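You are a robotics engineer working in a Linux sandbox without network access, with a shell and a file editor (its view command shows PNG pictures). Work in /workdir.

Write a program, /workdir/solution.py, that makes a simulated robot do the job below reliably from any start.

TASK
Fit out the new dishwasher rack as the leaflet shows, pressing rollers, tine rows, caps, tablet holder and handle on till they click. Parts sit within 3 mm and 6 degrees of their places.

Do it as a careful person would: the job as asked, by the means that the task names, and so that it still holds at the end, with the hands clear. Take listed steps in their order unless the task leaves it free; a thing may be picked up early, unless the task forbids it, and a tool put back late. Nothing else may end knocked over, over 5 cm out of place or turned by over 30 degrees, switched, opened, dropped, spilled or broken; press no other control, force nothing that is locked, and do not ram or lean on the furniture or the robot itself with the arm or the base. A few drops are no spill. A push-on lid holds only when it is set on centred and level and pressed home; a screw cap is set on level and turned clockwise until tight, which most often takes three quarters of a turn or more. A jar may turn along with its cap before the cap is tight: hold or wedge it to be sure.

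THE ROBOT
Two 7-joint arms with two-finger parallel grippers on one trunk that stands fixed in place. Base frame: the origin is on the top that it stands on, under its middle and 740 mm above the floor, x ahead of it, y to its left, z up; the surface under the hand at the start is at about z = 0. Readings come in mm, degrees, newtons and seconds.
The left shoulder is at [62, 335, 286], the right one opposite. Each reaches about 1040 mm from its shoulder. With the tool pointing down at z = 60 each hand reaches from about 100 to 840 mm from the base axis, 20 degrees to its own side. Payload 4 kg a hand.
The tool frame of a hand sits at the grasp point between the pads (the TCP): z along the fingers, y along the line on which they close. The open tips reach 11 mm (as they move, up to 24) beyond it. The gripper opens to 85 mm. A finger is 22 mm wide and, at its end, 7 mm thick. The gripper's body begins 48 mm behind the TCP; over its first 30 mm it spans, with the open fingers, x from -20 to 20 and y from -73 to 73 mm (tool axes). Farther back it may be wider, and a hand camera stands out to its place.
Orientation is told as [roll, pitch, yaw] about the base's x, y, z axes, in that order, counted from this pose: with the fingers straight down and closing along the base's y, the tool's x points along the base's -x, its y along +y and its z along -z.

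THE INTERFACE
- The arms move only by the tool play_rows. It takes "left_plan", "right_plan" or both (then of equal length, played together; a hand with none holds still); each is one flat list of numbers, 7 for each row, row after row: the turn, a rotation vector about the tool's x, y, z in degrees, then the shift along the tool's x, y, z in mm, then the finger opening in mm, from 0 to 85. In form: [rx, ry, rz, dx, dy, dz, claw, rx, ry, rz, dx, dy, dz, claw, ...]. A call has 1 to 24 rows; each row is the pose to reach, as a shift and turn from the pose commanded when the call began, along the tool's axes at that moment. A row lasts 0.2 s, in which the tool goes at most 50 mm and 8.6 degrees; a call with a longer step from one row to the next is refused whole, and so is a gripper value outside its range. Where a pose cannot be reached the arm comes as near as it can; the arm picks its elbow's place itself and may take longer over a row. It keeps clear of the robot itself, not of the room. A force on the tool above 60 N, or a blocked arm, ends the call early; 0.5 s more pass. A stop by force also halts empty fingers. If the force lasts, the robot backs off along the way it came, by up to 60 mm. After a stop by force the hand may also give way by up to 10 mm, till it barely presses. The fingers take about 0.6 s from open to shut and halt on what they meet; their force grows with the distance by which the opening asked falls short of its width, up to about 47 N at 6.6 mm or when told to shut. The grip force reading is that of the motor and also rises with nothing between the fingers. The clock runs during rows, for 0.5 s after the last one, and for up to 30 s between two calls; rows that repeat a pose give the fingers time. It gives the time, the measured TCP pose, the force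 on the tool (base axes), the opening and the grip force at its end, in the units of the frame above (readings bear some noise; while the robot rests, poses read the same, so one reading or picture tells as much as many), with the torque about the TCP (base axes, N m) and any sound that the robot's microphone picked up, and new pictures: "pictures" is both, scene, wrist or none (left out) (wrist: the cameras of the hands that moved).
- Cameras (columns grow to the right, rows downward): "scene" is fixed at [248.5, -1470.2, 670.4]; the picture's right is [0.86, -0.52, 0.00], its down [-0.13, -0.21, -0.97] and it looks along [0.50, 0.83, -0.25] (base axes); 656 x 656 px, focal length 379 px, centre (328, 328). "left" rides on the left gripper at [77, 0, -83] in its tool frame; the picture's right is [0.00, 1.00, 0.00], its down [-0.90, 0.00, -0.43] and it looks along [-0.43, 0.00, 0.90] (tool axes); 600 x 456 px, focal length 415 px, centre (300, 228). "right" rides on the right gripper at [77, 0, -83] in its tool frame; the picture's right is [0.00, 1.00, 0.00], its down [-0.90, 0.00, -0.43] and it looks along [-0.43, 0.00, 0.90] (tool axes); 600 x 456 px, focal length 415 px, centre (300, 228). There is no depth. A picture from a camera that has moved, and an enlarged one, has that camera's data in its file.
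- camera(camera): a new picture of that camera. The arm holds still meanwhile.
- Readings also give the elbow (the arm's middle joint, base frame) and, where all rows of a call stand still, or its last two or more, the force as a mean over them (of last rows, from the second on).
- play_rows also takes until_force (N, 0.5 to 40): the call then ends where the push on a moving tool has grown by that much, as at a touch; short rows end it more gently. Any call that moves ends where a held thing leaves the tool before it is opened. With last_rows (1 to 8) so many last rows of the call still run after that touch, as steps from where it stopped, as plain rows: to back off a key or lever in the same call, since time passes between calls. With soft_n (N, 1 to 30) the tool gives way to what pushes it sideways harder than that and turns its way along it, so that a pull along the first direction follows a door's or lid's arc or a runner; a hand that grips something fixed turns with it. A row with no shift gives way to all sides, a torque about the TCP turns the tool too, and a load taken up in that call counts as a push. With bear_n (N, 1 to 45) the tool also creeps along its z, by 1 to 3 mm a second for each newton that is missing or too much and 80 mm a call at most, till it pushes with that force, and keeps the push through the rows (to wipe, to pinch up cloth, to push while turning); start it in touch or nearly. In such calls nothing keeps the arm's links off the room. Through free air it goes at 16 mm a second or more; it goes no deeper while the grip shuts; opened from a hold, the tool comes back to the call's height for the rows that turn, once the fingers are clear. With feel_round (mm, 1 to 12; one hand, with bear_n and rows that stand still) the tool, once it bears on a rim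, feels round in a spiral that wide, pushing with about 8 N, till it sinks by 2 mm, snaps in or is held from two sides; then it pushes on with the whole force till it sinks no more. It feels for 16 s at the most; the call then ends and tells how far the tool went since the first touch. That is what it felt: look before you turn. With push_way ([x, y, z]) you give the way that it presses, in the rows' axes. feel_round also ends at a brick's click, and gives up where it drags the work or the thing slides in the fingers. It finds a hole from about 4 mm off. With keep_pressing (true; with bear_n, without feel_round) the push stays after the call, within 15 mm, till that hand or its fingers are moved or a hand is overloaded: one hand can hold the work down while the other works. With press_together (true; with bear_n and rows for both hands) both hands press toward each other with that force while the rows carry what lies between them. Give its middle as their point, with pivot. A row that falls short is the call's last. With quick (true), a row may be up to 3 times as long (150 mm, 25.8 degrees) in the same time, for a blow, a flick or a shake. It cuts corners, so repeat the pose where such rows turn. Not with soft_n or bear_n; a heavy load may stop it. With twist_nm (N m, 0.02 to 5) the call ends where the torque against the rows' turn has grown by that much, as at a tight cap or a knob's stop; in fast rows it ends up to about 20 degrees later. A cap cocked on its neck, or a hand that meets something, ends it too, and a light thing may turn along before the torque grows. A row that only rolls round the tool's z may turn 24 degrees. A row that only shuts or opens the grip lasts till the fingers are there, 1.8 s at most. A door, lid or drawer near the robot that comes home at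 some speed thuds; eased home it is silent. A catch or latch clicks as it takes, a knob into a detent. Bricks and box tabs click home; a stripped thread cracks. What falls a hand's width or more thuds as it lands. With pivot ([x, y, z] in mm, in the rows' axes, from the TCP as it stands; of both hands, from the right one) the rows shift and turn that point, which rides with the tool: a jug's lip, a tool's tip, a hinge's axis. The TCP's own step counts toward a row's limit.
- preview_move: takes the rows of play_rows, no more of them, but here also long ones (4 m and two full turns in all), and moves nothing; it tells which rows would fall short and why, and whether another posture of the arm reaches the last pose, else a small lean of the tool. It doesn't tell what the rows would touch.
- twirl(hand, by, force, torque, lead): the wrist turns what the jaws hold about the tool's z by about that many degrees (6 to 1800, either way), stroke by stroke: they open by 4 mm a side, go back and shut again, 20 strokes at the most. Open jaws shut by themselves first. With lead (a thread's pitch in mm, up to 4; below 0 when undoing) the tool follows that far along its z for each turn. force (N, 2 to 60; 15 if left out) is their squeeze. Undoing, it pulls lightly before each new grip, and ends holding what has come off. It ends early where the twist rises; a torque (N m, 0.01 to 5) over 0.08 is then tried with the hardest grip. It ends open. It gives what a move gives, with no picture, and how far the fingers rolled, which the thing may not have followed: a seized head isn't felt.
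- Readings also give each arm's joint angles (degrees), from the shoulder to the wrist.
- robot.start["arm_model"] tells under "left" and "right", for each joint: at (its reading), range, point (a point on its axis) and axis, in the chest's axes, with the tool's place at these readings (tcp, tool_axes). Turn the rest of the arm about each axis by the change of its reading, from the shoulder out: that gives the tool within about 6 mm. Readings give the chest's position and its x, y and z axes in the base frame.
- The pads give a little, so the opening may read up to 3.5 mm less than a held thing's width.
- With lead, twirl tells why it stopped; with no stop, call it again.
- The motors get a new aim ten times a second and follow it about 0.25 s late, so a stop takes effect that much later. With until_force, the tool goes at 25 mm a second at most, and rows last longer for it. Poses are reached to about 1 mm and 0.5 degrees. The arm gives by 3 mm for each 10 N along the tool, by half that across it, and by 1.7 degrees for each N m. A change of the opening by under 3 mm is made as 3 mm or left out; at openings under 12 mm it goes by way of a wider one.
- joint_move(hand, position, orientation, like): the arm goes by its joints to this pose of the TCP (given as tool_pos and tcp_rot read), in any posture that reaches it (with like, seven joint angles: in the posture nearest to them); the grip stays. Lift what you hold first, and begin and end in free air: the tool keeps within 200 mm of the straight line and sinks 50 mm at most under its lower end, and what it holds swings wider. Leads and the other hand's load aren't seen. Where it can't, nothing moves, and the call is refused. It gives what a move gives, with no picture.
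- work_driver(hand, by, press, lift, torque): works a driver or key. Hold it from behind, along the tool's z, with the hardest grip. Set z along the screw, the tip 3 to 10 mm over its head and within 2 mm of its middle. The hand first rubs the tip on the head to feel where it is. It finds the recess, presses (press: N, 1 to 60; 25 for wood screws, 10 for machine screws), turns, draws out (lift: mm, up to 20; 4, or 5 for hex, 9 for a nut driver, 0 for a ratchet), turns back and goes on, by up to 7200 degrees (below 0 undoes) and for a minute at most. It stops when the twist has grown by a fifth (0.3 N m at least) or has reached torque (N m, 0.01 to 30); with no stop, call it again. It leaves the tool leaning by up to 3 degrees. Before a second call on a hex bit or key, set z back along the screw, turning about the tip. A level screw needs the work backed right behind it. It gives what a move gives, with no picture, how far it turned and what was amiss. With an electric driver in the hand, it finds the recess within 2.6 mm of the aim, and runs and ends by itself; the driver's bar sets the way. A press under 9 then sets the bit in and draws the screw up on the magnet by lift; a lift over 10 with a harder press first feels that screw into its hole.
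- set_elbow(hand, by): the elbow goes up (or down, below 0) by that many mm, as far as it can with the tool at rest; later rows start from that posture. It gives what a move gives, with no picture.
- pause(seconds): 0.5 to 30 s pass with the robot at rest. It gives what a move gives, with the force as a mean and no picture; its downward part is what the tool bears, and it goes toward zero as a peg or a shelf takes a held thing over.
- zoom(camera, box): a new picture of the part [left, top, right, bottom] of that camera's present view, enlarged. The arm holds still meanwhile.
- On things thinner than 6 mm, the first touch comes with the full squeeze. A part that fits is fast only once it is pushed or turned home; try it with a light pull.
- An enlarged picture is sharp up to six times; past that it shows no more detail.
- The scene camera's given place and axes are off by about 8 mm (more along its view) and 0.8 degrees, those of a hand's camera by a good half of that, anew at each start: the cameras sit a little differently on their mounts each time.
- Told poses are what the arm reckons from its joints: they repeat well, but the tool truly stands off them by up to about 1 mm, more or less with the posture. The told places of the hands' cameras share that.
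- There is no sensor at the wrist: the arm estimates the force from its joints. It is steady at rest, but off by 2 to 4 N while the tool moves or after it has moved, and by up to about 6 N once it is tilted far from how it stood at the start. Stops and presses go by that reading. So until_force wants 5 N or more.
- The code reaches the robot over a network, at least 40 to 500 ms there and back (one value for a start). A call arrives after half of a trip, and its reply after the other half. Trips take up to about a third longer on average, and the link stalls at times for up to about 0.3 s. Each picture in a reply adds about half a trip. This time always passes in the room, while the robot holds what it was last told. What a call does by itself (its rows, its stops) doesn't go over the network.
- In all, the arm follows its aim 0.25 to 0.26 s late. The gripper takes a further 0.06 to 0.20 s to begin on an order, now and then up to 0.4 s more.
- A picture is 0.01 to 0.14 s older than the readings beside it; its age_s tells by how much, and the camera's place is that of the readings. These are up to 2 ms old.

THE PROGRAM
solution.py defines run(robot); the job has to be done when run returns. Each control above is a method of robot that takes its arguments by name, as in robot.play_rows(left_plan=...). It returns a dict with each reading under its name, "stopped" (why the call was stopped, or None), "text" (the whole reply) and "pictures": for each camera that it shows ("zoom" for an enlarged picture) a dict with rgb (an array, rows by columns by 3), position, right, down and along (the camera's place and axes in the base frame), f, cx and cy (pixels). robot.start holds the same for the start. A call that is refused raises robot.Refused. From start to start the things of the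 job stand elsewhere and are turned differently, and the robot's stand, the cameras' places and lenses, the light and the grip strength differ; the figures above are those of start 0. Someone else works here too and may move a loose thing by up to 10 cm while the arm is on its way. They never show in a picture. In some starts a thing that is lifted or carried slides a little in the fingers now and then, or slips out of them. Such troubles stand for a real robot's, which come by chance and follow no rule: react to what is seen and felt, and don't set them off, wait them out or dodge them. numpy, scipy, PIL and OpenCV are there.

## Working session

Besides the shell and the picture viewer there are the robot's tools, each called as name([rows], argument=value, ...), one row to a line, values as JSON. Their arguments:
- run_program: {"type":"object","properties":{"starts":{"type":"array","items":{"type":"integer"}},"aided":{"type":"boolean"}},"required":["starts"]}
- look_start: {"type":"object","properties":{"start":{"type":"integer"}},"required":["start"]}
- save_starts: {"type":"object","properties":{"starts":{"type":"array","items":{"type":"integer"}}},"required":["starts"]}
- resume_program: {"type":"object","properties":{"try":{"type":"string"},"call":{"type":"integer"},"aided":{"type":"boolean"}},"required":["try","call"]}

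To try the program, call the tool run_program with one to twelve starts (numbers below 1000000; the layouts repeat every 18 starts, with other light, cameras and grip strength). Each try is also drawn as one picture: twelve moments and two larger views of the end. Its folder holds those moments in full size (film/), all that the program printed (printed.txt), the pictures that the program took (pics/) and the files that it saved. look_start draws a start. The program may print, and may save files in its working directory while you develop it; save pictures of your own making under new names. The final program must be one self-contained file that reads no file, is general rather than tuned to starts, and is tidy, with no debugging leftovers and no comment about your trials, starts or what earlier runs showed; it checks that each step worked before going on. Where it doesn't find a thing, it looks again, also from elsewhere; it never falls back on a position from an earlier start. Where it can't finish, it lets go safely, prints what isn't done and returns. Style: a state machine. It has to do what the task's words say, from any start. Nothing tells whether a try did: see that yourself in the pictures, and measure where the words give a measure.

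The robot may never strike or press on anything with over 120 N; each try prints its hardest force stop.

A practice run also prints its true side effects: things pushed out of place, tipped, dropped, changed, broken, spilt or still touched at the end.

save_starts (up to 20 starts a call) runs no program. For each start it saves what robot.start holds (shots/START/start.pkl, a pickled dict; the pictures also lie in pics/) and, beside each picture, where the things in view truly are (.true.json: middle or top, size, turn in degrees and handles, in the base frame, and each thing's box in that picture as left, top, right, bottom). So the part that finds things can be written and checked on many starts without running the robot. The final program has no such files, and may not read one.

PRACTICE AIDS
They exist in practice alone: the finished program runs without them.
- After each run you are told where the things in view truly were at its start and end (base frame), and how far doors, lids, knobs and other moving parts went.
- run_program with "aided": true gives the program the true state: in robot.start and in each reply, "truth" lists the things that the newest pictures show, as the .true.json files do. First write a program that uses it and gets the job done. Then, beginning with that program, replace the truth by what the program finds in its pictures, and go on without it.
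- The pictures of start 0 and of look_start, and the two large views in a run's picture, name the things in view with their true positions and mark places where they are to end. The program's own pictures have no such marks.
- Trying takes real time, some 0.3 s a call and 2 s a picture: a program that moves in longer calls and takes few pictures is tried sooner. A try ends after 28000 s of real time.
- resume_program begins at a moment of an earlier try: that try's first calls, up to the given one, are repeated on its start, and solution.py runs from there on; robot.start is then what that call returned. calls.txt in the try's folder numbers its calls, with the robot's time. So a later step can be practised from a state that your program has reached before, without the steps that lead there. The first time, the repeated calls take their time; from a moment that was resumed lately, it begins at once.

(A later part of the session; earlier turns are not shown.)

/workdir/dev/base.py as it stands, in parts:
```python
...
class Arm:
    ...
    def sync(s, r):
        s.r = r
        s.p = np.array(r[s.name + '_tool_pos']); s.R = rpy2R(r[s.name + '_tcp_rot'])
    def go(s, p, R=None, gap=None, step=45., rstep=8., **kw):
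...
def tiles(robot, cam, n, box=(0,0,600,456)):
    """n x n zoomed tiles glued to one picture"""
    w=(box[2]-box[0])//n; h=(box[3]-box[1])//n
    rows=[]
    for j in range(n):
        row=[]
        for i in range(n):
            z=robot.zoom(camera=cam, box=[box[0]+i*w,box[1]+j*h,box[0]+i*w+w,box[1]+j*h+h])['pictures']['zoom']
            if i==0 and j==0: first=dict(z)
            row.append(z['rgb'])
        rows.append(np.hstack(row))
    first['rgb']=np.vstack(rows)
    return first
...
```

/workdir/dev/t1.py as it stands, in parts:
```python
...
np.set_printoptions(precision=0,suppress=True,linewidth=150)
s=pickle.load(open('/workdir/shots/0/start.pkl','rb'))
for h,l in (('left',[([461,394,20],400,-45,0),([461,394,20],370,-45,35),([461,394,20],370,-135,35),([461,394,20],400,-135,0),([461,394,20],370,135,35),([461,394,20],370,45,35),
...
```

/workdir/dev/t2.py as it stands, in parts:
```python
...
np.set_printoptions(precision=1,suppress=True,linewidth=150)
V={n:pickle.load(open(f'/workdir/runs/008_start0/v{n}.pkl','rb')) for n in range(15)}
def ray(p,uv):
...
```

View /tmp/a.png

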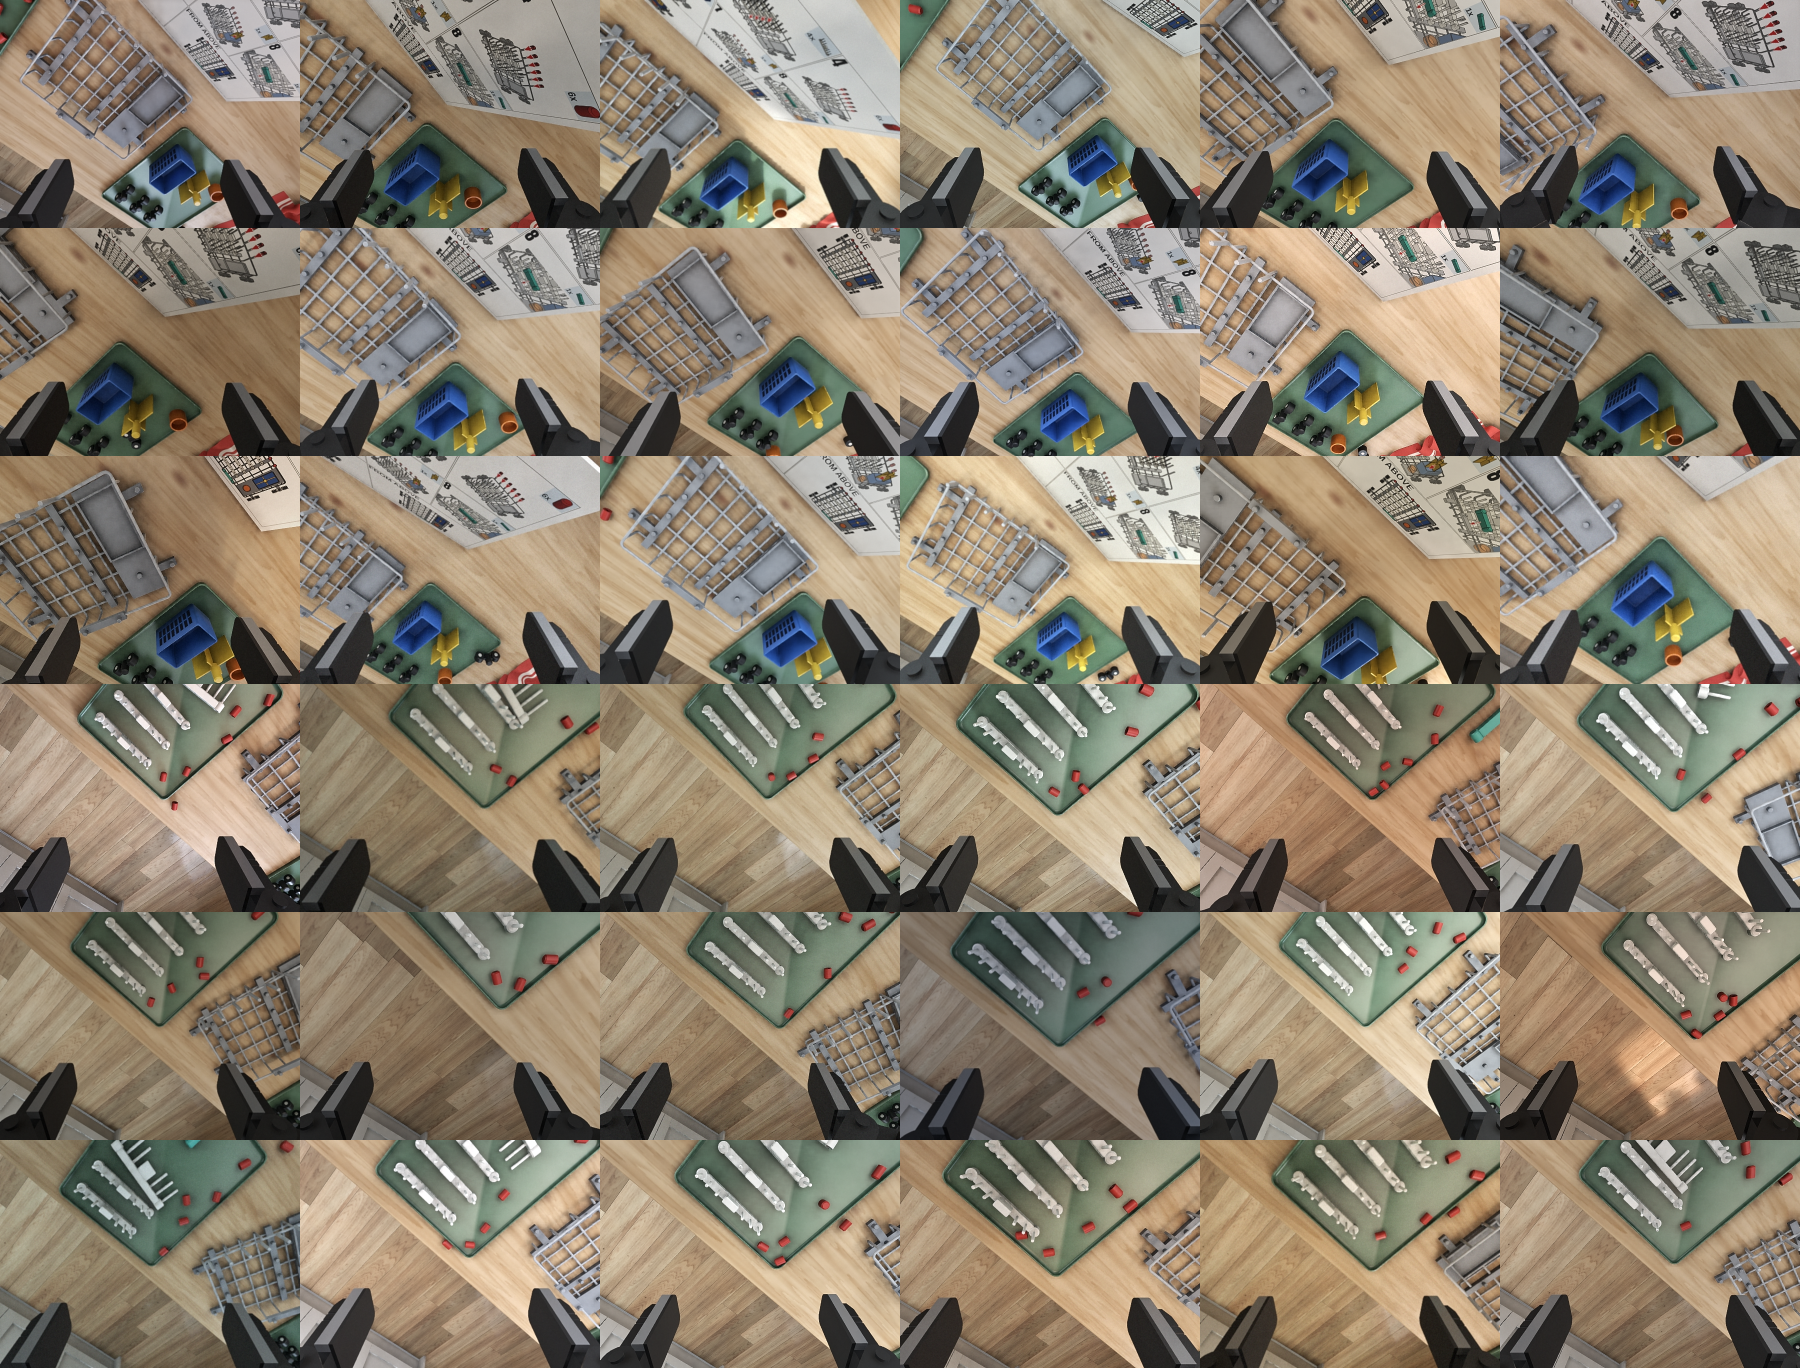

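```bash
mkdir -p /workdir/src && cd /workdir && cat > src/10_geometry.py <<'EOF'
"""Fits out a dishwasher rack with the left arm, as a state machine.

The hand camera finds the rack and the parts by matching their outlines to models of them. A grasp
planner turns each part upright, sets it on its pegs and presses it home, in the leaflet's order.
Lengths are in mm, angles in degrees, forces in N; a pose is a 4 x 4 matrix.
"""
import itertools
import math

import cv2
import numpy as np
from scipy.spatial.transform import Rotation

X, Y, Z = np.eye(3)


# ---------------------------------------------------------------- geometry

def unit(v):
    v = np.asarray(v, float)
    return v / np.maximum(np.linalg.norm(v, axis=-1, keepdims=True), 1e-9)


def norm(v):
    return float(np.linalg.norm(v))


def turn(axis, degrees=None):
    """The rotation about an axis; without an angle, the axis is a rotation vector in radians."""
    v = np.asarray(axis, float) if degrees is None else unit(axis) * math.radians(degrees)
    return cv2.Rodrigues(v)[0]


def turn_vector(rotation):
    return Rotation.from_matrix(rotation).as_rotvec()


def angle_between(a, b):
    return math.degrees(math.acos(np.clip(unit(a) @ unit(b), -1, 1)))


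def turn_onto(a, b):
    """The shortest rotation that takes direction a to direction b."""
    axis = np.cross(a, b)
    if norm(axis) < 1e-6:
        axis = frame_along(a)[:, 0]
    return turn(axis, angle_between(a, b))


def frame_along(axis):
    z = unit(axis)
    x = unit(np.cross(Y if abs(z[1]) < 0.9 else Z, z))
    return np.column_stack([x, np.cross(z, x), z])


def pose(position=(0, 0, 0), rotation=None):
    m = np.eye(4)
    m[:3, 3] = position
    if rotation is not None:
        m[:3, :3] = rotation
    return m


def inverse(m):
    return pose(-m[:3, :3].T @ m[:3, 3], m[:3, :3].T)


def apply(m, points):
    return np.asarray(points, float) @ m[:3, :3].T + m[:3, 3]


def shifted(m, by):
    return pose(by) @ m


def nudged(m, step):
    """A pose after a shift and a turn about its own origin, both along the outer frame's axes."""
    return pose(m[:3, 3] + step[:3], turn(step[3:]) @ m[:3, :3])


def difference(a, b):
    """The step that takes pose b to pose a."""
    return np.r_[a[:3, 3] - b[:3, 3], turn_vector(a[:3, :3] @ b[:3, :3].T)]


def apart(a, b):
    """The distance and the angle between two poses."""
    step = difference(a, b)
    return norm(step[:3]), math.degrees(norm(step[3:]))


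def heading(v):
    return math.degrees(math.atan2(v[1], v[0]))


def spaced(low, high, spacing, least=1):
    n = max(least, round((high - low) / spacing))
    return low + (np.arange(n) + 0.5) * (high - low) / n


class Shape:
    """A rigid thing made of boxes and turned pieces, with points along each edge that a camera may see."""

    def __init__(self, colour, spacing=2.0):
        self.colour, self.spacing = colour, spacing
        self.solids, self.edges, self.marks = [], [], []

    def add_edge(self, points, tangent, face_a, face_b, radius=0.0, side=0.0):
        rows = np.zeros((len(points), 15))
        rows[:, 0:3], rows[:, 3:6], rows[:, 6:9], rows[:, 9:12] = points, tangent, face_a, face_b
        rows[:, 12:] = radius, side, len(self.solids) - 1
        self.edges.append(rows)

    def box(self, centre, size, bevel=0.0, axes=np.eye(3), corner=None):
        """A box; its edges are rounded by bevel, those along its z by corner."""
        centre, half = np.asarray(centre, float), np.asarray(size, float) / 2
        corner = bevel if corner is None else corner
        self.solids.append((False, centre, axes, half))
        for k in range(3):
            i, j = (k + 1) % 3, (k + 2) % 3
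            radius, inset = (corner, bevel) if k == 2 else (bevel, corner)
            along = spaced(inset - half[k], half[k] - inset, self.spacing)
            for si, sj in itertools.product((-1, 1), repeat=2):
                a, b = si * axes[:, i], sj * axes[:, j]
                middle = centre + a * (half[i] - radius) + b * (half[j] - radius)
                self.add_edge(middle + along[:, None] * axes[:, k], axes[:, k], a, b, radius)

    def circle(self, centre, axis, radius, face_a=(0, 1), face_b=(0, 1)):
        """A round edge; its faces' normals are given by their radial and axial parts."""
        axes = frame_along(axis)
        a = spaced(0, 2 * math.pi, self.spacing / radius, 12)
        out = np.outer(np.cos(a), axes[:, 0]) + np.outer(np.sin(a), axes[:, 1])
        faces = [f[0] * out + f[1] * axes[:, 2] for f in (face_a, face_b)]
        self.add_edge(np.asarray(centre) + radius * out, np.cross(axes[:, 2], out), *faces)

    def rod(self, start, end, radius):
        start, end = np.asarray(start, float), np.asarray(end, float)
        length, axis = norm(end - start), unit(end - start)
        self.solids.append((True, (start + end) / 2, frame_along(axis), np.array([radius, radius, length / 2])))
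        self.flanks(start, axis, 0, length, radius)

    def flanks(self, start, axis, low, high, radius):
        points = start + spaced(low, high, self.spacing, 3)[:, None] * axis
        for side in (-1, 1):
            self.add_edge(points, axis, 0, 0, radius, side)

    def post(self, foot, radius, height, chamfer=0.0, axis=Z, foot_chamfer=0.0):
        """A cylinder, with a chamfer at its head and at its foot."""
        foot = np.asarray(foot, float)
        self.solids.append((True, foot + axis * height / 2, frame_along(axis), np.array([radius, radius, height / 2])))
        self.flanks(foot, axis, foot_chamfer, height - chamfer, radius)
        for end, way, cut in ((foot, -axis, foot_chamfer), (foot + axis * height, axis, chamfer)):
            if cut:
                self.circle(end - way * cut, way, radius, (1, 0), (0.7071, 0.7071))
                self.circle(end, way, radius - cut, (0.7071, 0.7071), (0, 1))
            else:
                self.circle(end, way, radius, (1, 0), (0, 1))

    def mark(self, centre, normal, radius, dark):
        """A round spot on a face that is darker (a socket) or lighter (a hub) than the face round it."""
        self.marks.append((np.asarray(centre, float), np.asarray(normal, float), radius, dark))

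    def finish(self):
        table = np.vstack(self.edges)
        self.point, self.tangent, self.face_a, self.face_b = (table[:, k:k + 3] for k in (0, 3, 6, 9))
        self.radius, self.side, self.piece = table[:, 12], table[:, 13], table[:, 14].astype(int)
        self.round, self.centre, self.axes, self.half = (np.array(v) for v in zip(*self.solids))
        self.skin = np.vstack([self.surface(k) for k in range(len(self.solids))])
        self.middle = (self.skin.min(0) + self.skin.max(0)) / 2
        self.reach = np.linalg.norm(self.skin - self.middle, axis=1).max()
        return self

    def surface(self, k):
        """Points all over one piece."""
        half, step = self.half[k], 1.5 * self.spacing
        ticks = [np.linspace(-h, h, max(2, round(2 * h / step) + 1)) for h in half]
        if self.round[k]:
            a = spaced(0, 2 * math.pi, step / half[0], 6)
            ring = np.column_stack([np.cos(a), np.sin(a), 0 * a]) * half[0]
            points = [ring + z * Z for z in ticks[2]]
            points += [ring * r / half[0] + z * Z for r in np.arange(half[0] - step, 0, -step) for z in ticks[2][[0, -1]]]
            points = np.vstack(points)
        else:
            points = np.stack(np.meshgrid(*ticks), -1).reshape(-1, 3)
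            points = points[(np.abs(points) > half - 1e-6).any(1)]
        return points @ self.axes[k].T + self.centre[k]

    def distance(self, points):
        """How far points lie outside the shape; below zero inside."""
        local = np.abs((points[None] - self.centre[:, None]) @ self.axes)
        local[self.round, :, 0] = np.hypot(local[self.round, :, 0], local[self.round, :, 1])
        local[self.round, :, 1] = -1e3
        over = local - self.half[:, None]
        return (np.linalg.norm(np.maximum(over, 0), axis=2) + np.minimum(over.max(2), 0)).min(0)

    def entries(self, eye, points, shrink=0.0):
        """Where the rays from the eye enter each piece, with 1 at the points and infinity for a miss."""
        o = ((eye - self.centre)[:, None] @ self.axes).astype(np.float32)
        d = (points - eye).astype(np.float32)[None] @ self.axes.astype(np.float32)
        d[np.abs(d) < 1e-6] = 1e-6
        half = (self.half[:, None] - shrink).astype(np.float32)
        middle, wide = -o / d, np.abs(half / d)
        near, far = middle - wide, middle + wide
        if self.round.any():
            ro, rd = o[self.round], d[self.round]
            a = rd[..., 0] ** 2 + rd[..., 1] ** 2
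            middle = -(ro[..., 0] * rd[..., 0] + ro[..., 1] * rd[..., 1]) / a
            miss = (ro[..., 0] + middle * rd[..., 0]) ** 2 + (ro[..., 1] + middle * rd[..., 1]) ** 2
            wide = (half[self.round][..., 0] ** 2 - miss) / a
            wide = np.sign(wide) * np.sqrt(np.abs(wide))
            near[self.round, :, 0], far[self.round, :, 0] = middle - wide, middle + wide
        near = np.maximum(np.maximum(near[..., 0], near[..., 1]), near[..., 2])
        far = np.minimum(np.minimum(far[..., 0], far[..., 1]), far[..., 2])
        return np.where((near < far) & (far > 0), near, np.inf)

    def edge_points(self, eye, which=slice(None)):
        """The edge points as seen from the eye: places, outward directions, on a silhouette, on a crease."""
        point, tangent, radius = self.point[which], self.tangent[which], self.radius[which]
        face_a, face_b, side = self.face_a[which], self.face_b[which], self.side[which]
        ray = eye - point
        across = ray - (ray * tangent).sum(1)[:, None] * tangent
        sine = np.minimum(radius / np.maximum(np.linalg.norm(across, axis=1), 1e-6), 1)[:, None]
        across = unit(across)
        out, between = np.cross(tangent, across), unit(face_a + face_b)
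        out *= np.where(side != 0, side, np.where((out * between).sum(1) < 0, -1, 1))[:, None]
        sees_a, sees_b = (ray * face_a).sum(1) > radius, (ray * face_b).sum(1) > radius
        silhouette = (sees_a != sees_b) | (side != 0)
        crease = sees_a & sees_b & (radius < 1.3)
        offset = np.where(silhouette[:, None], np.sqrt(1 - sine ** 2) * out + sine * across, between)
        return point + radius[:, None] * offset, out, silhouette, crease
EOF
cat > dev/shapes_p.py <<'EOF'
# parametrised shapes, for fitting dimensions offline
def rack_p(p):
    s = Shape('grey', 4.0)
    for x in (p['tx0'], p['tx1']):
        s.box((x, 0, p['railz']/2), (p['railw'], p['raill'], p['railz']))
        for y in (-1.5, -.5, .5, 1.5):
            s.post((x, y*p['tpitch'], p['railz']), p['tr'], p['tz']-p['railz'], p['ch'])
    for y in (-p['ry'], p['ry']):
        for sg, a in ((-1, p['tx0']-p['railw']/2), (1, p['px']+p['pw']/2)):
            s.box(((a+sg*p['ox'])/2, y, p['oz']/2), (abs(sg*p['ox']-a), p['ow'], p['oz']))
            s.post((sg*p['rx'], y, p['oz']), p['rr'], p['rz']-p['oz'], p['ch'])
    s.box((p['px'], 0, p['pz']/2), (p['pw'], p['pl'], p['pz']))
    s.post((p['bx'], p['by'], p['pz']), p['br'], p['bz']-p['pz'], p['ch'])
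    zc=(p['pz']+p['kz'])/2; zh=p['kz']-p['pz']
    for sg in (-1,1):
        s.box((p['kx']+sg*(p['kw']+p['kt'])/2, p['ky'], zc), (p['kt'], p['kl']+2*p['kt'], zh))
        s.box((p['kx'], p['ky']+sg*(p['kl']+p['kt'])/2, zc), (p['kw'], p['kt'], zh))
    s.box((p['hx'], p['hy'], p['hz']-p['ht']/2), (p['hl'], p['hw'], p['ht']))
    for sg in (-1,1):
        s.post((p['hx']+sg*p['hp'], p['hy'], p['hz']), p['hr'], p['hpz']-p['hz'], p['ch'])
        s.rod((-p['mx']+10, sg*p['my'], p['mz']), (p['mx']-10, sg*p['my'], p['mz']), p['mr'])
        s.rod((sg*p['mx'], -p['my']+10, p['mz']), (sg*p['mx'], p['my']-10, p['mz']), p['mr'])
    for i in range(6):
        s.post((p['gx']+i*p['gp'], p['gy'], p['mz']), p['gr'], p['gz']-p['mz'], p['gch'])
    for i in range(5):
        y=(i-2)*p['wp']; s.rod((-122,y,p['wz']),(60,y,p['wz']),p['wr'])
    for k in ('w0','w1','w2','w3'):
        s.rod((p[k],-96,p['wz2']),(p[k],96,p['wz2']),p['wr'])
    return s.finish()
RACK0=dict(tx0=-107,tx1=17,railz=8,railw=13.5,raill=208,tpitch=44,tr=4,tz=16,ch=1,ry=66,px=92,pw=66,ox=160,oz=10,ow=14,rx=153,rr=4,rz=19,pz=8,pl=208,bx=92,by=-62,br=4.5,bz=16,kz=18,kx=92,ky=35,kw=59,kl=103,kt=3,hx=0,hy=-105,hz=52,ht=6,hl=90,hw=14,hp=34,hr=4,hpz=60,mx=132,my=105,mz=48,mr=2,gx=-121,gp=34,gy=105,gr=3,gz=88,gch=.8,wp=44,wz=6,wz2=6,wr=1.75,w0=-77,w1=-45,w2=-12,w3=45)
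def row_p(p):
    s=Shape('white',2.0)
    s.box((0,0,p['bh']/2),(p['bl'],p['bw'],p['bh']),p['bb'])
    s.box((0,0,(p['gz']+p['bh']-2)/2),(p['gl'],p['gw'],p['gz']-p['bh']+2),p['gb'])
    for sg in (-1,1):
        s.post((sg*p['sx'],0,0),p['sr'],p['sh'],p['sc'])
        for k,z in (('t0',p['bh']),('t1',p['bh']),('t2',p['sh']-.1)): s.post((sg*p[k],0,z),p['tr'],p['tz']-z,p['tc'])
    return s.finish()
ROW0=dict(bh=12,bl=110,bw=14,bb=.8,gz=33,gl=28,gw=13,gb=1.2,sx=62,sr=8.5,sh=14,sc=1.8,t0=28,t1=45,t2=62,tr=2.2,tz=52,tc=.7)
def cap_p(p):
    s=Shape('red',1.5); s.post((0,0,0),p['r'],p['h'],p['c']); return s.finish()
CAP0=dict(r=7,h=19,c=2)
def handle_p(p):
    s=Shape('teal',2.0)
    s.box((0,0,p['bz']),(p['bl'],p['bw'],p['bh']),p['bb'])
    for sg in (-1,1): s.post((sg*p['sx'],0,0),p['sr'],p['sh'],p['sc'])
    return s.finish()
HANDLE0=dict(bz=11,bl=54,bw=14,bh=21,bb=1.2,sx=34,sr=8.5,sh=22,sc=1.8)
def roller_p(p):
    s=Shape('black',1.5)
    s.post((0,0,p['z0']),p['r'],p['z1']-p['z0'],p['c'])
    for sg in (-1,1):
        s.post((-p['ww']/2,sg*p['wy'],p['wr']),p['wr'],p['ww'],p['wc'],X,p['wc'])
        s.box((0,sg*11,p['bz']),(p['bw'],8,p['bh']))
    return s.finish()
ROLLER0=dict(z0=5,z1=33,r=8.5,c=1.8,ww=15,wy=23,wr=11,wc=.8,bz=13,bw=8,bh=10)
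def cup_p(p):
    s=Shape('orange',2.0); s.post((0,0,0),p['r'],p['h']); s.circle((0,0,p['h']),Z,p['ri']); return s.finish()
CUP0=dict(r=19,h=28,ri=15.5)
def divider_p(p):
    s=Shape('yellow',3.0)
    s.box((0,0,p['h']/2),(p['t'],p['l'],p['h']),.5); s.box((0,0,p['h2']/2),(p['w'],p['t'],p['h2']),.5)
    s.post((0,0,p['z0']),p['r'],p['z1']-p['z0'],p['c']); return s.finish()
DIV0=dict(h=54,h2=54,t=3,l=91,w=47,z0=54,z1=82,r=8,c=1.8)
def basket_p(p):
    s=Shape('blue',3.0)
    s.box((0,0,p['h']/2),(p['w'],p['l'],p['h']),p['b'],corner=p['c']); return s.finish()
BASKET0=dict(h=62,w=56,l=100,b=.8,c=4)
def tray_p(p):
    s=Shape('green',8.0)
    s.box((0,0,p['h']/2),(p['w'],p['l'],p['h']),p['b'],corner=p['c']); return s.finish()
EOF
```

```text
(no output)
```

```bash
cd /workdir && cat > src/30_vision.py <<'EOF'


# ---------------------------------------------------------------- seeing

def ramp(v, low, high):
    return np.clip((v - low) / (high - low), 0, 1)


class Camera:
    """The hand camera: its pose in the tool frame as told and as measured, and its colour cast."""

    def __init__(self, mount):
        self.told, self.mount = mount, mount
        self.cast = np.ones(3, np.float32)


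def picture_pose(picture):
    axes = np.column_stack([picture["right"], picture["down"], picture["along"]])
    return pose(picture["position"], Rotation.from_matrix(axes).as_matrix())


class View:
    """One picture, with the pose of the tool that it was taken from."""

    def __init__(self, picture, camera):
        self.camera = camera
        self.told = self.tool = picture_pose(picture) @ inverse(camera.told)
        self.rgb = cv2.GaussianBlur(picture["rgb"].astype(np.float32), (0, 0), 0.7)
        self.f, self.centre = picture["f"], np.array([picture["cx"], picture["cy"]]) - 0.5
        self.size = np.array(self.rgb.shape[1::-1])
        self.fingers = []

    def eye(self):
        return self.tool @ self.camera.mount

    def place(self, body):
        return self.tool @ body.pose if body.in_hand else body.pose

    def project(self, points):
        local = apply(inverse(self.eye()), points)
        depth = np.maximum(local[..., 2], 1.0)
        return local[..., :2] / depth[..., None] * self.f + self.centre, depth

    def inside(self, pixels, border=2):
        return ((pixels > border) & (pixels < self.size - 1 - border)).all(-1)

    def rays(self, pixels):
        flat = (np.asarray(pixels, float) - self.centre) / self.f
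        return np.concatenate([flat, np.ones_like(flat[..., :1])], -1) @ self.eye()[:3, :3].T

    def on_level(self, pixels, height):
        """Where the rays through these pixels meet a level plane."""
        rays, origin = self.rays(pixels), self.eye()[:3, 3]
        return origin + rays * ((height - origin[2]) / np.minimum(rays[..., 2:], -1e-3))

    def colours(self, pixels):
        """The colours, freed of the cast, at a 2-d array of pixels."""
        found = cv2.remap(self.rgb, pixels.astype(np.float32), None, cv2.INTER_LINEAR, borderMode=cv2.BORDER_REPLICATE)
        return found / self.camera.cast

    def hidden(self, points, bodies, grow=0.8):
        """Which points lie behind any of the bodies or behind the fingers."""
        origin = self.eye()[:3, 3]
        hidden, rays = np.zeros(len(points), bool), unit(points - origin)
        for body in bodies:
            back = inverse(self.place(body))
            middle = apply(self.place(body), body.shape.middle) - origin
            near = ~hidden & (np.linalg.norm(np.cross(rays, middle), axis=1) < body.shape.reach + grow)
            if near.any():
                hidden[near] = body.shape.entries(apply(back, origin), apply(back, points[near]), -grow).min(0) < 1
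        return hidden


class Body:
    """A shape at a pose, in the base frame or in the hand. A fit holds it near its anchor, by its spread."""

    def __init__(self, kind, shape, where, spread=None, in_hand=False):
        self.kind, self.shape, self.in_hand = kind, shape, in_hand
        self.support = 0.0
        self.expect(where, spread)

    def expect(self, where, spread):
        self.pose = self.anchor = where
        self.spread = None if spread is None else np.r_[spread[:3], np.radians(spread[3:])]

    def middle(self):
        return apply(self.pose, self.shape.middle)

    def skin(self):
        return apply(self.pose, self.shape.skin)

    def distance(self, points):
        return self.shape.distance(apply(inverse(self.pose), points))


class Outline:
    """The edge points of a body that a view shows, and the picture's edges on the lines across them."""

    def __init__(self, view, body, others, reach):
        self.view, self.body, shape, place = view, body, body.shape, view.place(body)
        eye = apply(inverse(place), view.eye()[:3, 3])
        local, out, silhouette, crease = shape.edge_points(eye)
        ray = unit(local - eye)
        shown = (silhouette | crease) & (np.abs((ray * shape.tangent).sum(1)) < 0.95)
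        index = np.flatnonzero(shown & view.inside(view.project(apply(place, local))[0], 4))
        entries = shape.entries(eye, local[index], 0.15)
        entries[shape.piece[index], np.arange(len(index))] = np.inf
        index = index[entries.min(0) > 1]
        index = index[~view.hidden(apply(place, local[index]), [b for b in others if b is not body])]
        self.index, self.points = index, apply(place, local[index])
        self.outer = silhouette[index] & np.isinf(shape.entries(eye, local[index] + 0.6 * out[index]).min(0))
        self.pixels, depth = view.project(self.points)
        self.scale = view.f / depth
        along, outward = (view.project(apply(place, local[index] + 0.1 * v[index]))[0] - self.pixels
                          for v in (shape.tangent, out))
        self.normal = unit(along[:, ::-1] * [1, -1])
        self.normal *= np.where((self.normal * outward).sum(1) < 0, -1, 1)[:, None]
        self.pull = (self.normal @ view.eye()[:3, :2].T
                     - ((self.pixels - view.centre) * self.normal).sum(1)[:, None] / view.f * view.eye()[:3, 2])
        self.pull *= self.scale[:, None]
        if len(index):
            self.search(reach)

    def search(self, reach):
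        """Finds the likeliest edges on each line: their offsets in pixels and their weights."""
        half = int(min(reach * np.median(self.scale), 90)) + 6
        line = self.pixels[:, None] + np.arange(-half, half + 1)[:, None] * self.normal[:, None]
        aside = 1.3 * self.normal[:, None, ::-1] * [1, -1]
        colour = sum(self.view.colours(line + k * aside) for k in (-1, 0, 1)) / 3
        level = np.sqrt(colour + 6)
        slope = np.zeros(colour.shape[:2])
        slope[:, 1:-1] = np.linalg.norm(level[:, 2:] - level[:, :-2], axis=2)
        own = likeness(colour, self.body.shape.colour)
        inner, beyond = np.roll(own, 2, 1), np.roll(own, -2, 1)
        fitting = np.where(self.outer[:, None], (0.1 + 0.9 * inner) * (1 - 0.8 * beyond), 0.02 + 0.5 * inner * beyond)
        before, after = np.roll(slope, 1, 1), np.roll(slope, -1, 1)
        weight = slope ** 2 / (slope ** 2 + 0.3) * fitting * (slope >= before) * (slope > after)
        weight[:, :2] = weight[:, -2:] = 0
        weight *= self.view.inside(line, 1)
        offset = np.arange(-half, half + 1) + 0.5 * (after - before) / np.maximum(2 * slope - before - after, 1e-3)
        best = np.argsort(-weight, 1)[:, :5]
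        self.offset, self.weight = np.take_along_axis(offset, best, 1), np.take_along_axis(weight, best, 1)

    def motion(self, centre, axes=np.eye(3)):
        """How far each point moves along its line for a step about this centre, along these axes."""
        return np.hstack([self.pull @ axes, np.cross(self.points - centre, self.pull) @ axes])

    def match(self, moved, width):
        """For points moved by so many pixels: the offset of the edge that each is drawn to, and how firmly."""
        width = np.maximum(width * self.scale, 0.8)
        share = self.weight * np.exp(-0.5 * ((self.offset - moved[:, None]) / width[:, None]) ** 2)
        total = share.sum(1)
        return (share * self.offset).sum(1) / (total + 1e-9), total / (total + 0.15) / np.maximum(width, 0.2 * self.scale) ** 2, total


def fit(views, bodies, others=(), reaches=(3.0, 1.2, 0.6), calibrate=False):
    """Moves the bodies till their outlines lie on the pictures' edges, and notes the support that each has.

    With calibrate, the camera's mount and the small errors of the arm at each view are found along with them.
    """
    camera = views[0].camera
    mount, size = 6 * len(bodies), 6 * (len(bodies) + (1 + len(views) if calibrate else 0))
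    for reach in reaches:
        lines = []
        for v, view in enumerate(views):
            for b, body in enumerate(bodies + (view.fingers if calibrate else [])):
                line = Outline(view, body, [*bodies, *others, *view.fingers], reach)
                if len(line.index) < 6:
                    continue
                rows, eye = np.zeros((len(line.index), size)), view.eye()
                if b < len(bodies):
                    axes = view.tool[:3, :3] if body.in_hand else np.eye(3)
                    rows[:, 6 * b:6 * b + 6] = line.motion(view.place(body)[:3, 3], axes)
                if calibrate:
                    rows[:, mount:mount + 6] = -line.motion(eye[:3, 3], view.tool[:3, :3])
                    if not body.in_hand:
                        rows[:, mount + 6 * v + 6:mount + 6 * v + 12] = -line.motion(view.tool[:3, 3])
                lines.append((line, rows))
        priors = [(difference(body.anchor, body.pose), body.spread) for body in bodies]
        if calibrate:
            priors.append((difference(camera.told, camera.mount), MOUNT_SPREAD))
            priors += [(difference(view.told, view.tool), ARM_SPREAD) for view in views]
        home, firmness = np.concatenate([p[0] for p in priors]), np.concatenate([p[1] for p in priors]) ** -2.0
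        step = np.zeros(size)
        for width in reach * np.array([0.6, 0.6, 0.45, 0.45, 0.3, 0.3, 0.2, 0.2]):
            normal, right = np.diag(firmness), firmness * home
            for line, rows in lines:
                target, firm, _ = line.match(rows @ step, width)
                firm = firm * min(1.0, 150 / len(firm))
                normal, right = normal + rows.T @ (rows * firm[:, None]), right + rows.T @ (firm * target)
            step = np.linalg.solve(normal, right)
        for b, body in enumerate(bodies):
            body.pose = nudged(body.pose, step[6 * b:6 * b + 6])
            found = [line.match(rows @ step, 0.3)[2][line.outer] for line, rows in lines if line.body is body]
            found = np.concatenate(found + [np.zeros(3)])
            body.support, body.seen = float(np.minimum(found / 0.5, 1).mean()), len(found) - 3
        if calibrate:
            camera.mount = nudged(camera.mount, step[mount:mount + 6])
            for v, view in enumerate(views):
                view.tool = nudged(view.tool, step[mount + 6 * v + 6:mount + 6 * v + 12])


MOUNT_SPREAD = np.r_[4.0, 4.0, 4.0, np.radians([0.6, 0.6, 0.6])]
ARM_SPREAD = np.r_[0.4, 0.4, 0.4, np.radians([0.06, 0.06, 0.06])]
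EOF
cat > dev/util.py <<'EOF'
import pickle, glob, sys, json, time
np.set_printoptions(precision=2,suppress=True,linewidth=170)
def draw(view,bodies,others=(),scale=1,crop=None):
    im=np.clip(view.rgb,0,255).astype(np.uint8)[...,::-1].copy()
    im=cv2.resize(im,None,fx=scale,fy=scale,interpolation=cv2.INTER_CUBIC)
    for b in bodies:
        o=Outline(view,b,[*bodies,*others,*view.fingers],1)
        for p,ou in zip(o.pixels,o.outer):
            cv2.circle(im,tuple(int(v) for v in np.round(((p+.5)*scale-.5)*16)),14,(0,255,0) if ou else (255,0,255),-1,cv2.LINE_AA,4)
    if crop is not None: im=im[crop[1]*scale:crop[3]*scale,crop[0]*scale:crop[2]*scale]
    return im
def around(view,b,scale=1,m=25,others=()):
    px,_=view.project(apply(view.place(b),b.shape.skin)); lo=np.maximum(px.min(0)-m,0).astype(int); hi=(px.max(0)+m).astype(int)
    return draw(view,[b],others,scale,(*lo,*hi))
def sheet(ims,width=1800):
    rows=[];row=[];w=0
    for i in ims:
        if i.size==0: continue
        if w+i.shape[1]>width and row: rows.append(row);row=[];w=0
        row.append(i);w+=i.shape[1]
    rows.append(row)
    W=max(sum(i.shape[1] for i in r) for r in rows); out=[]
    for r in rows:
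        H=max(i.shape[0] for i in r); a=np.zeros((H,W,3),np.uint8);x=0
        for i in r: a[:i.shape[0],x:x+i.shape[1]]=i;x+=i.shape[1]
        out.append(a)
    return np.vstack(out)
def rpy_pose(p,rpy): return pose(p,Rotation.from_euler('xyz',rpy,degrees=True).as_matrix()@np.diag([-1.,1,-1]))
EOF
cat > dev/f1.py <<'EOF'
for f in ('src/10_geometry.py','src/30_vision.py','dev/shapes_p.py','dev/util.py'): exec(open('/workdir/'+f).read())
def likeness(c,name):
    c=c+8; r,g,b=np.moveaxis(np.log(c),-1,0); L=c.mean(-1)
    if name=='grey': return ramp(r-b,.16,.05)
    if name=='white': return ramp(L,90,130)*ramp(g-r,.12,.05)
    if name=='red': return ramp(r-g,.4,.7)
    if name=='teal': return ramp(g-r,.45,.65)
    if name=='black': return ramp(abs(g-r),.2,.1)*ramp(L,170,110)*ramp(r-b,.2,.1)
    if name=='orange': return ramp(r-g,.3,.45)
    if name=='yellow': return ramp(g-b,.35,.6)
    if name=='blue': return ramp(b-g,.2,.4)
    if name=='green': return ramp(g-r,0,.1)
    if name=='dark': return ramp(r-b,.2,.1)*ramp(g-r,.15,.08)
st=pickle.load(open('/workdir/shots/0/start.pkl','rb'))
cams={h:Camera(inverse(rpy_pose(st[h+'_tool_pos'],st[h+'_tcp_rot']))@picture_pose(st['pictures'][h])) for h in ('left','right')}
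P={n:pickle.load(open(f'/workdir/runs/008_start0/v{n}.pkl','rb')) for n in range(15)}
V={n:View(P[n],cams[P[n]['hand']]) for n in P}
fs=Shape('dark')
for sg in (-1,1): fs.box((0,sg*47,-8),(24,10,40)); fs.box((0,sg*58,-40),(30,32,60))
fs.finish()
for v in V.values(): v.fingers=[Body('f',fs,np.eye(4),in_hand=True)]
def shapefit(views,groups,reaches,others=(),calib=True,fixed=(),lens=True,verbose=True):
    """groups: list of (builder, params, bodies)"""
    bodies=[b for g in groups for b in g[2]]; cam=views[0].camera
    keys=[(gi,k) for gi,g in enumerate(groups) for k in g[1] if k not in fixed]
    P0=[dict(g[1]) for g in groups]
    nb=6*len(bodies); nv=6*len(views); size=nb+6+nv+2+len(keys)
    for reach in reaches:
        pert={}
        for gi,g in enumerate(groups):
            s=g[0](g[1])
            for b in g[2]: b.shape=s
            for k in g[1]:
                if k in fixed: continue
                for e in (1e-3,-1e-3):
                    s2=g[0]({**g[1],k:g[1][k]+e})
                    if len(s2.point)==len(s.point): break
                pert[gi,k]=(s2,e)
        lines=[]
        for vi,v in enumerate(views):
            for gi,g in enumerate(groups):
              for b in g[2]:
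                bi=bodies.index(b)
                o=Outline(v,b,[*bodies,*others,*v.fingers],reach)
                if len(o.index)<10: continue
                rows=np.zeros((len(o.index),size)); pl=v.place(b)
                rows[:,6*bi:6*bi+6]=o.motion(pl[:3,3],v.tool[:3,:3] if b.in_hand else np.eye(3))
                if calib: rows[:,nb:nb+6]=-o.motion(v.eye()[:3,3],v.tool[:3,:3])
                if not b.in_hand: rows[:,nb+6+6*vi:nb+12+6*vi]=-o.motion(v.tool[:3,3])
                q=o.pixels-v.centre
                if lens:
                    rows[:,nb+6+nv]=(q*o.normal).sum(1)/1000; rows[:,nb+7+nv]=(q*o.normal).sum(1)*((q/v.f)**2).sum(1)/100
                eye=apply(inverse(pl),v.eye()[:3,3]); p0=b.shape.edge_points(eye,o.index)[0]
                for ki,(gj,k) in enumerate(keys):
                    if gj!=gi: continue
                    s2,e=pert[gi,k]; d=(s2.edge_points(eye,o.index)[0]-p0)/e; d[np.abs(d).max(1)>10]=0
                    rows[:,nb+8+nv+ki]=((d@pl[:3,:3].T)*o.pull).sum(1)
                lines.append((o,rows))
        home=np.concatenate([difference(b.anchor,b.pose) for b in bodies]+[difference(cam.told,cam.mount)*calib]+[difference(v.told,v.tool) for v in views]+[[0,0],[P0[gi][k]-groups[gi][1][k] for gi,k in keys]])
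        firm=np.concatenate([b.spread for b in bodies]+[MOUNT_SPREAD]+[ARM_SPREAD]*len(views)+[[10,3],[1.5]*len(keys)])**-2.
        step=np.zeros(size)
        for w in reach*np.array([.6,.6,.45,.45,.3,.3,.2,.2]):
            A=np.diag(firm);r=firm*home
            for o,rows in lines:
                t,f,_=o.match(rows@step,w); f=f*min(1,400/len(f)); A=A+rows.T@(rows*f[:,None]); r=r+rows.T@(f*t)
            step=np.linalg.solve(A,r)
        for bi,b in enumerate(bodies): b.pose=nudged(b.pose,step[6*bi:6*bi+6])
        cam.mount=nudged(cam.mount,step[nb:nb+6])
        for vi,v in enumerate(views): v.tool=nudged(v.tool,step[nb+6+6*vi:nb+12+6*vi])
        for ki,(gi,k) in enumerate(keys): groups[gi][1][k]+=step[nb+8+nv+ki]
        sup=np.mean(np.concatenate([np.minimum(o.match(rows@step,.3)[2][o.outer]/.5,1) for o,rows in lines]))
        if verbose: print(reach,'sup %.2f'%sup,'lens',step[nb+6+nv:nb+8+nv],'mount',difference(cam.mount,cam.told)*[1,1,1,57.3,57.3,57.3])
    sd=np.sqrt(np.diag(np.linalg.inv(A)))
    for gi,g in enumerate(groups):
        s=g[0](g[1])
        for b in g[2]: b.shape=s
        print(g[0].__name__,' '.join('%s=%.2f%s'%(k,v,'?' if (gi,k) in keys and sd[nb+8+nv+keys.index((gi,k))]>.3 else '') for k,v in g[1].items()))
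    return lines,step
REST=(20,20,.3,.2,.2,10)
EOF
cat > dev/f2.py <<'EOF'
exec(open('/workdir/dev/f1.py').read())
rack=Body('rack',rack_p(RACK0),pose((459.3,395.7,0),turn(Z,46)),(20,20,.01,.01,.01,10))
views=[V[n] for n in range(6)]
for v in views: v.fingers_=v.fingers
t=time.time()
p=dict(RACK0)
shapefit(views,[(rack_p,p,[rack])],(8,5,3),fixed=list(p),lens=False)
shapefit(views,[(rack_p,p,[rack])],(3,2,2,1.2,1,.7,.7),fixed=('ch','gch'))
print(time.time()-t,rack.pose[:3,3],heading(rack.pose[:,0]))
for v in views: print(difference(v.tool,v.told)*[1,1,1,57.3,57.3,57.3])
pickle.dump((p,rack.pose,cams['left'].mount),open('/tmp/rack.pkl','wb'))
cv2.imwrite('/tmp/a.png',draw(V[1],[rack],scale=2,crop=(150,30,1050,680)))
EOF
python3 dev/f2.py
```

```text
8 sup 0.59 lens [0. 0.] mount [ 1.66  1.72  0.36 -0.17  0.43  0.14]
5 sup 0.64 lens [0. 0.] mount [ 2.61  1.93  0.62 -0.1   0.3  -0.  ]
3 sup 0.65 lens [0. 0.] mount [ 2.7   1.81  0.69 -0.11  0.28 -0.03]
rack_p tx0=-107.00 tx1=17.00 railz=8.00 railw=13.50 raill=208.00 tpitch=44.00 tr=4.00 tz=16.00 ch=1.00 ry=66.00 px=92.00 pw=66.00 ox=160.00 oz=10.00 ow=14.00 rx=153.00 rr=4.00 rz=19.00 pz=8.00 pl=208.00 bx=92.00 by=-62.00 br=4.50 bz=16.00 kz=18.00 kx=92.00 ky=35.00 kw=59.00 kl=103.00 kt=3.00 hx=0.00 hy=-105.00 hz=52.00 ht=6.00 hl=90.00 hw=14.00 hp=34.00 hr=4.00 hpz=60.00 mx=132.00 my=105.00 mz=48.00 mr=2.00 gx=-121.00 gp=34.00 gy=105.00 gr=3.00 gz=88.00 gch=0.80 wp=44.00 wz=6.00 wz2=6.00 wr=1.75 w0=-77.00 w1=-45.00 w2=-12.00 w3=45.00
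3 sup 0.81 lens [-0.79 -0.35] mount [ 2.49  1.67  0.49 -0.05  0.33 -0.28]
2 sup 0.83 lens [ 0.01 -0.22] mount [ 2.52  1.65  0.52 -0.04  0.33 -0.31]
2 sup 0.82 lens [-0.11 -0.17] mount [ 2.52  1.66  0.48 -0.04  0.33 -0.31]
1.2 sup 0.82 lens [-0.01 -0.06] mount [ 2.53  1.63  0.51 -0.04  0.33 -0.32]
1 sup 0.82 lens [-0.24 -0.05] mount [ 2.49  1.66  0.56 -0.04  0.33 -0.31]
0.7 sup 0.82 lens [-0.3  -0.04] mount [ 2.49  1.66  0.59 -0.04  0.33 -0.31]
0.7 sup 0.82 lens [-0.23 -0.03] mount [ 2.49  1.66  0.56 -0.04  0.33 -0.31]
rack_p tx0=-107.22 tx1=17.19 railz=9.03 railw=13.60 raill=207.89? tpitch=44.15 tr=3.89 tz=18.35 ch=1.00 ry=66.18 px=93.05 pw=66.10 ox=160.04? oz=9.04 ow=13.61 rx=152.34? rr=3.88 rz=19.39 pz=9.32 pl=207.82? bx=92.14 by=-62.06 br=5.00 bz=17.10? kz=17.09 kx=92.27 ky=36.02 kw=58.88 kl=102.15 kt=3.21 hx=-0.10 hy=-105.19 hz=51.32 ht=7.33? hl=89.86? hw=13.53 hp=34.09 hr=3.96 hpz=60.43 mx=132.30? my=104.19 mz=47.68 mr=2.09 gx=-122.20? gp=34.07 gy=104.24 gr=2.91 gz=87.68 gch=0.80 wp=44.12 wz=5.28 wz2=5.18 wr=1.67 w0=-77.75 w1=-44.68 w2=-11.63 w3=45.36
10.610831260681152 [459.85 395.56   0.  ] 45.67826455293182
[ 0.14 -0.29 -0.14 -0.03 -0.01 -0.02]
[0.21 0.41 0.02 0.05 0.04 0.02]
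[-0.08  0.09 -0.05  0.   -0.01  0.02]
[-0.31  0.1   0.07  0.    0.06 -0.01]
[ 0.07 -0.24 -0.   -0.01  0.    0.01]
[-0.03 -0.07 -0.17  0.01  0.    0.  ]
```

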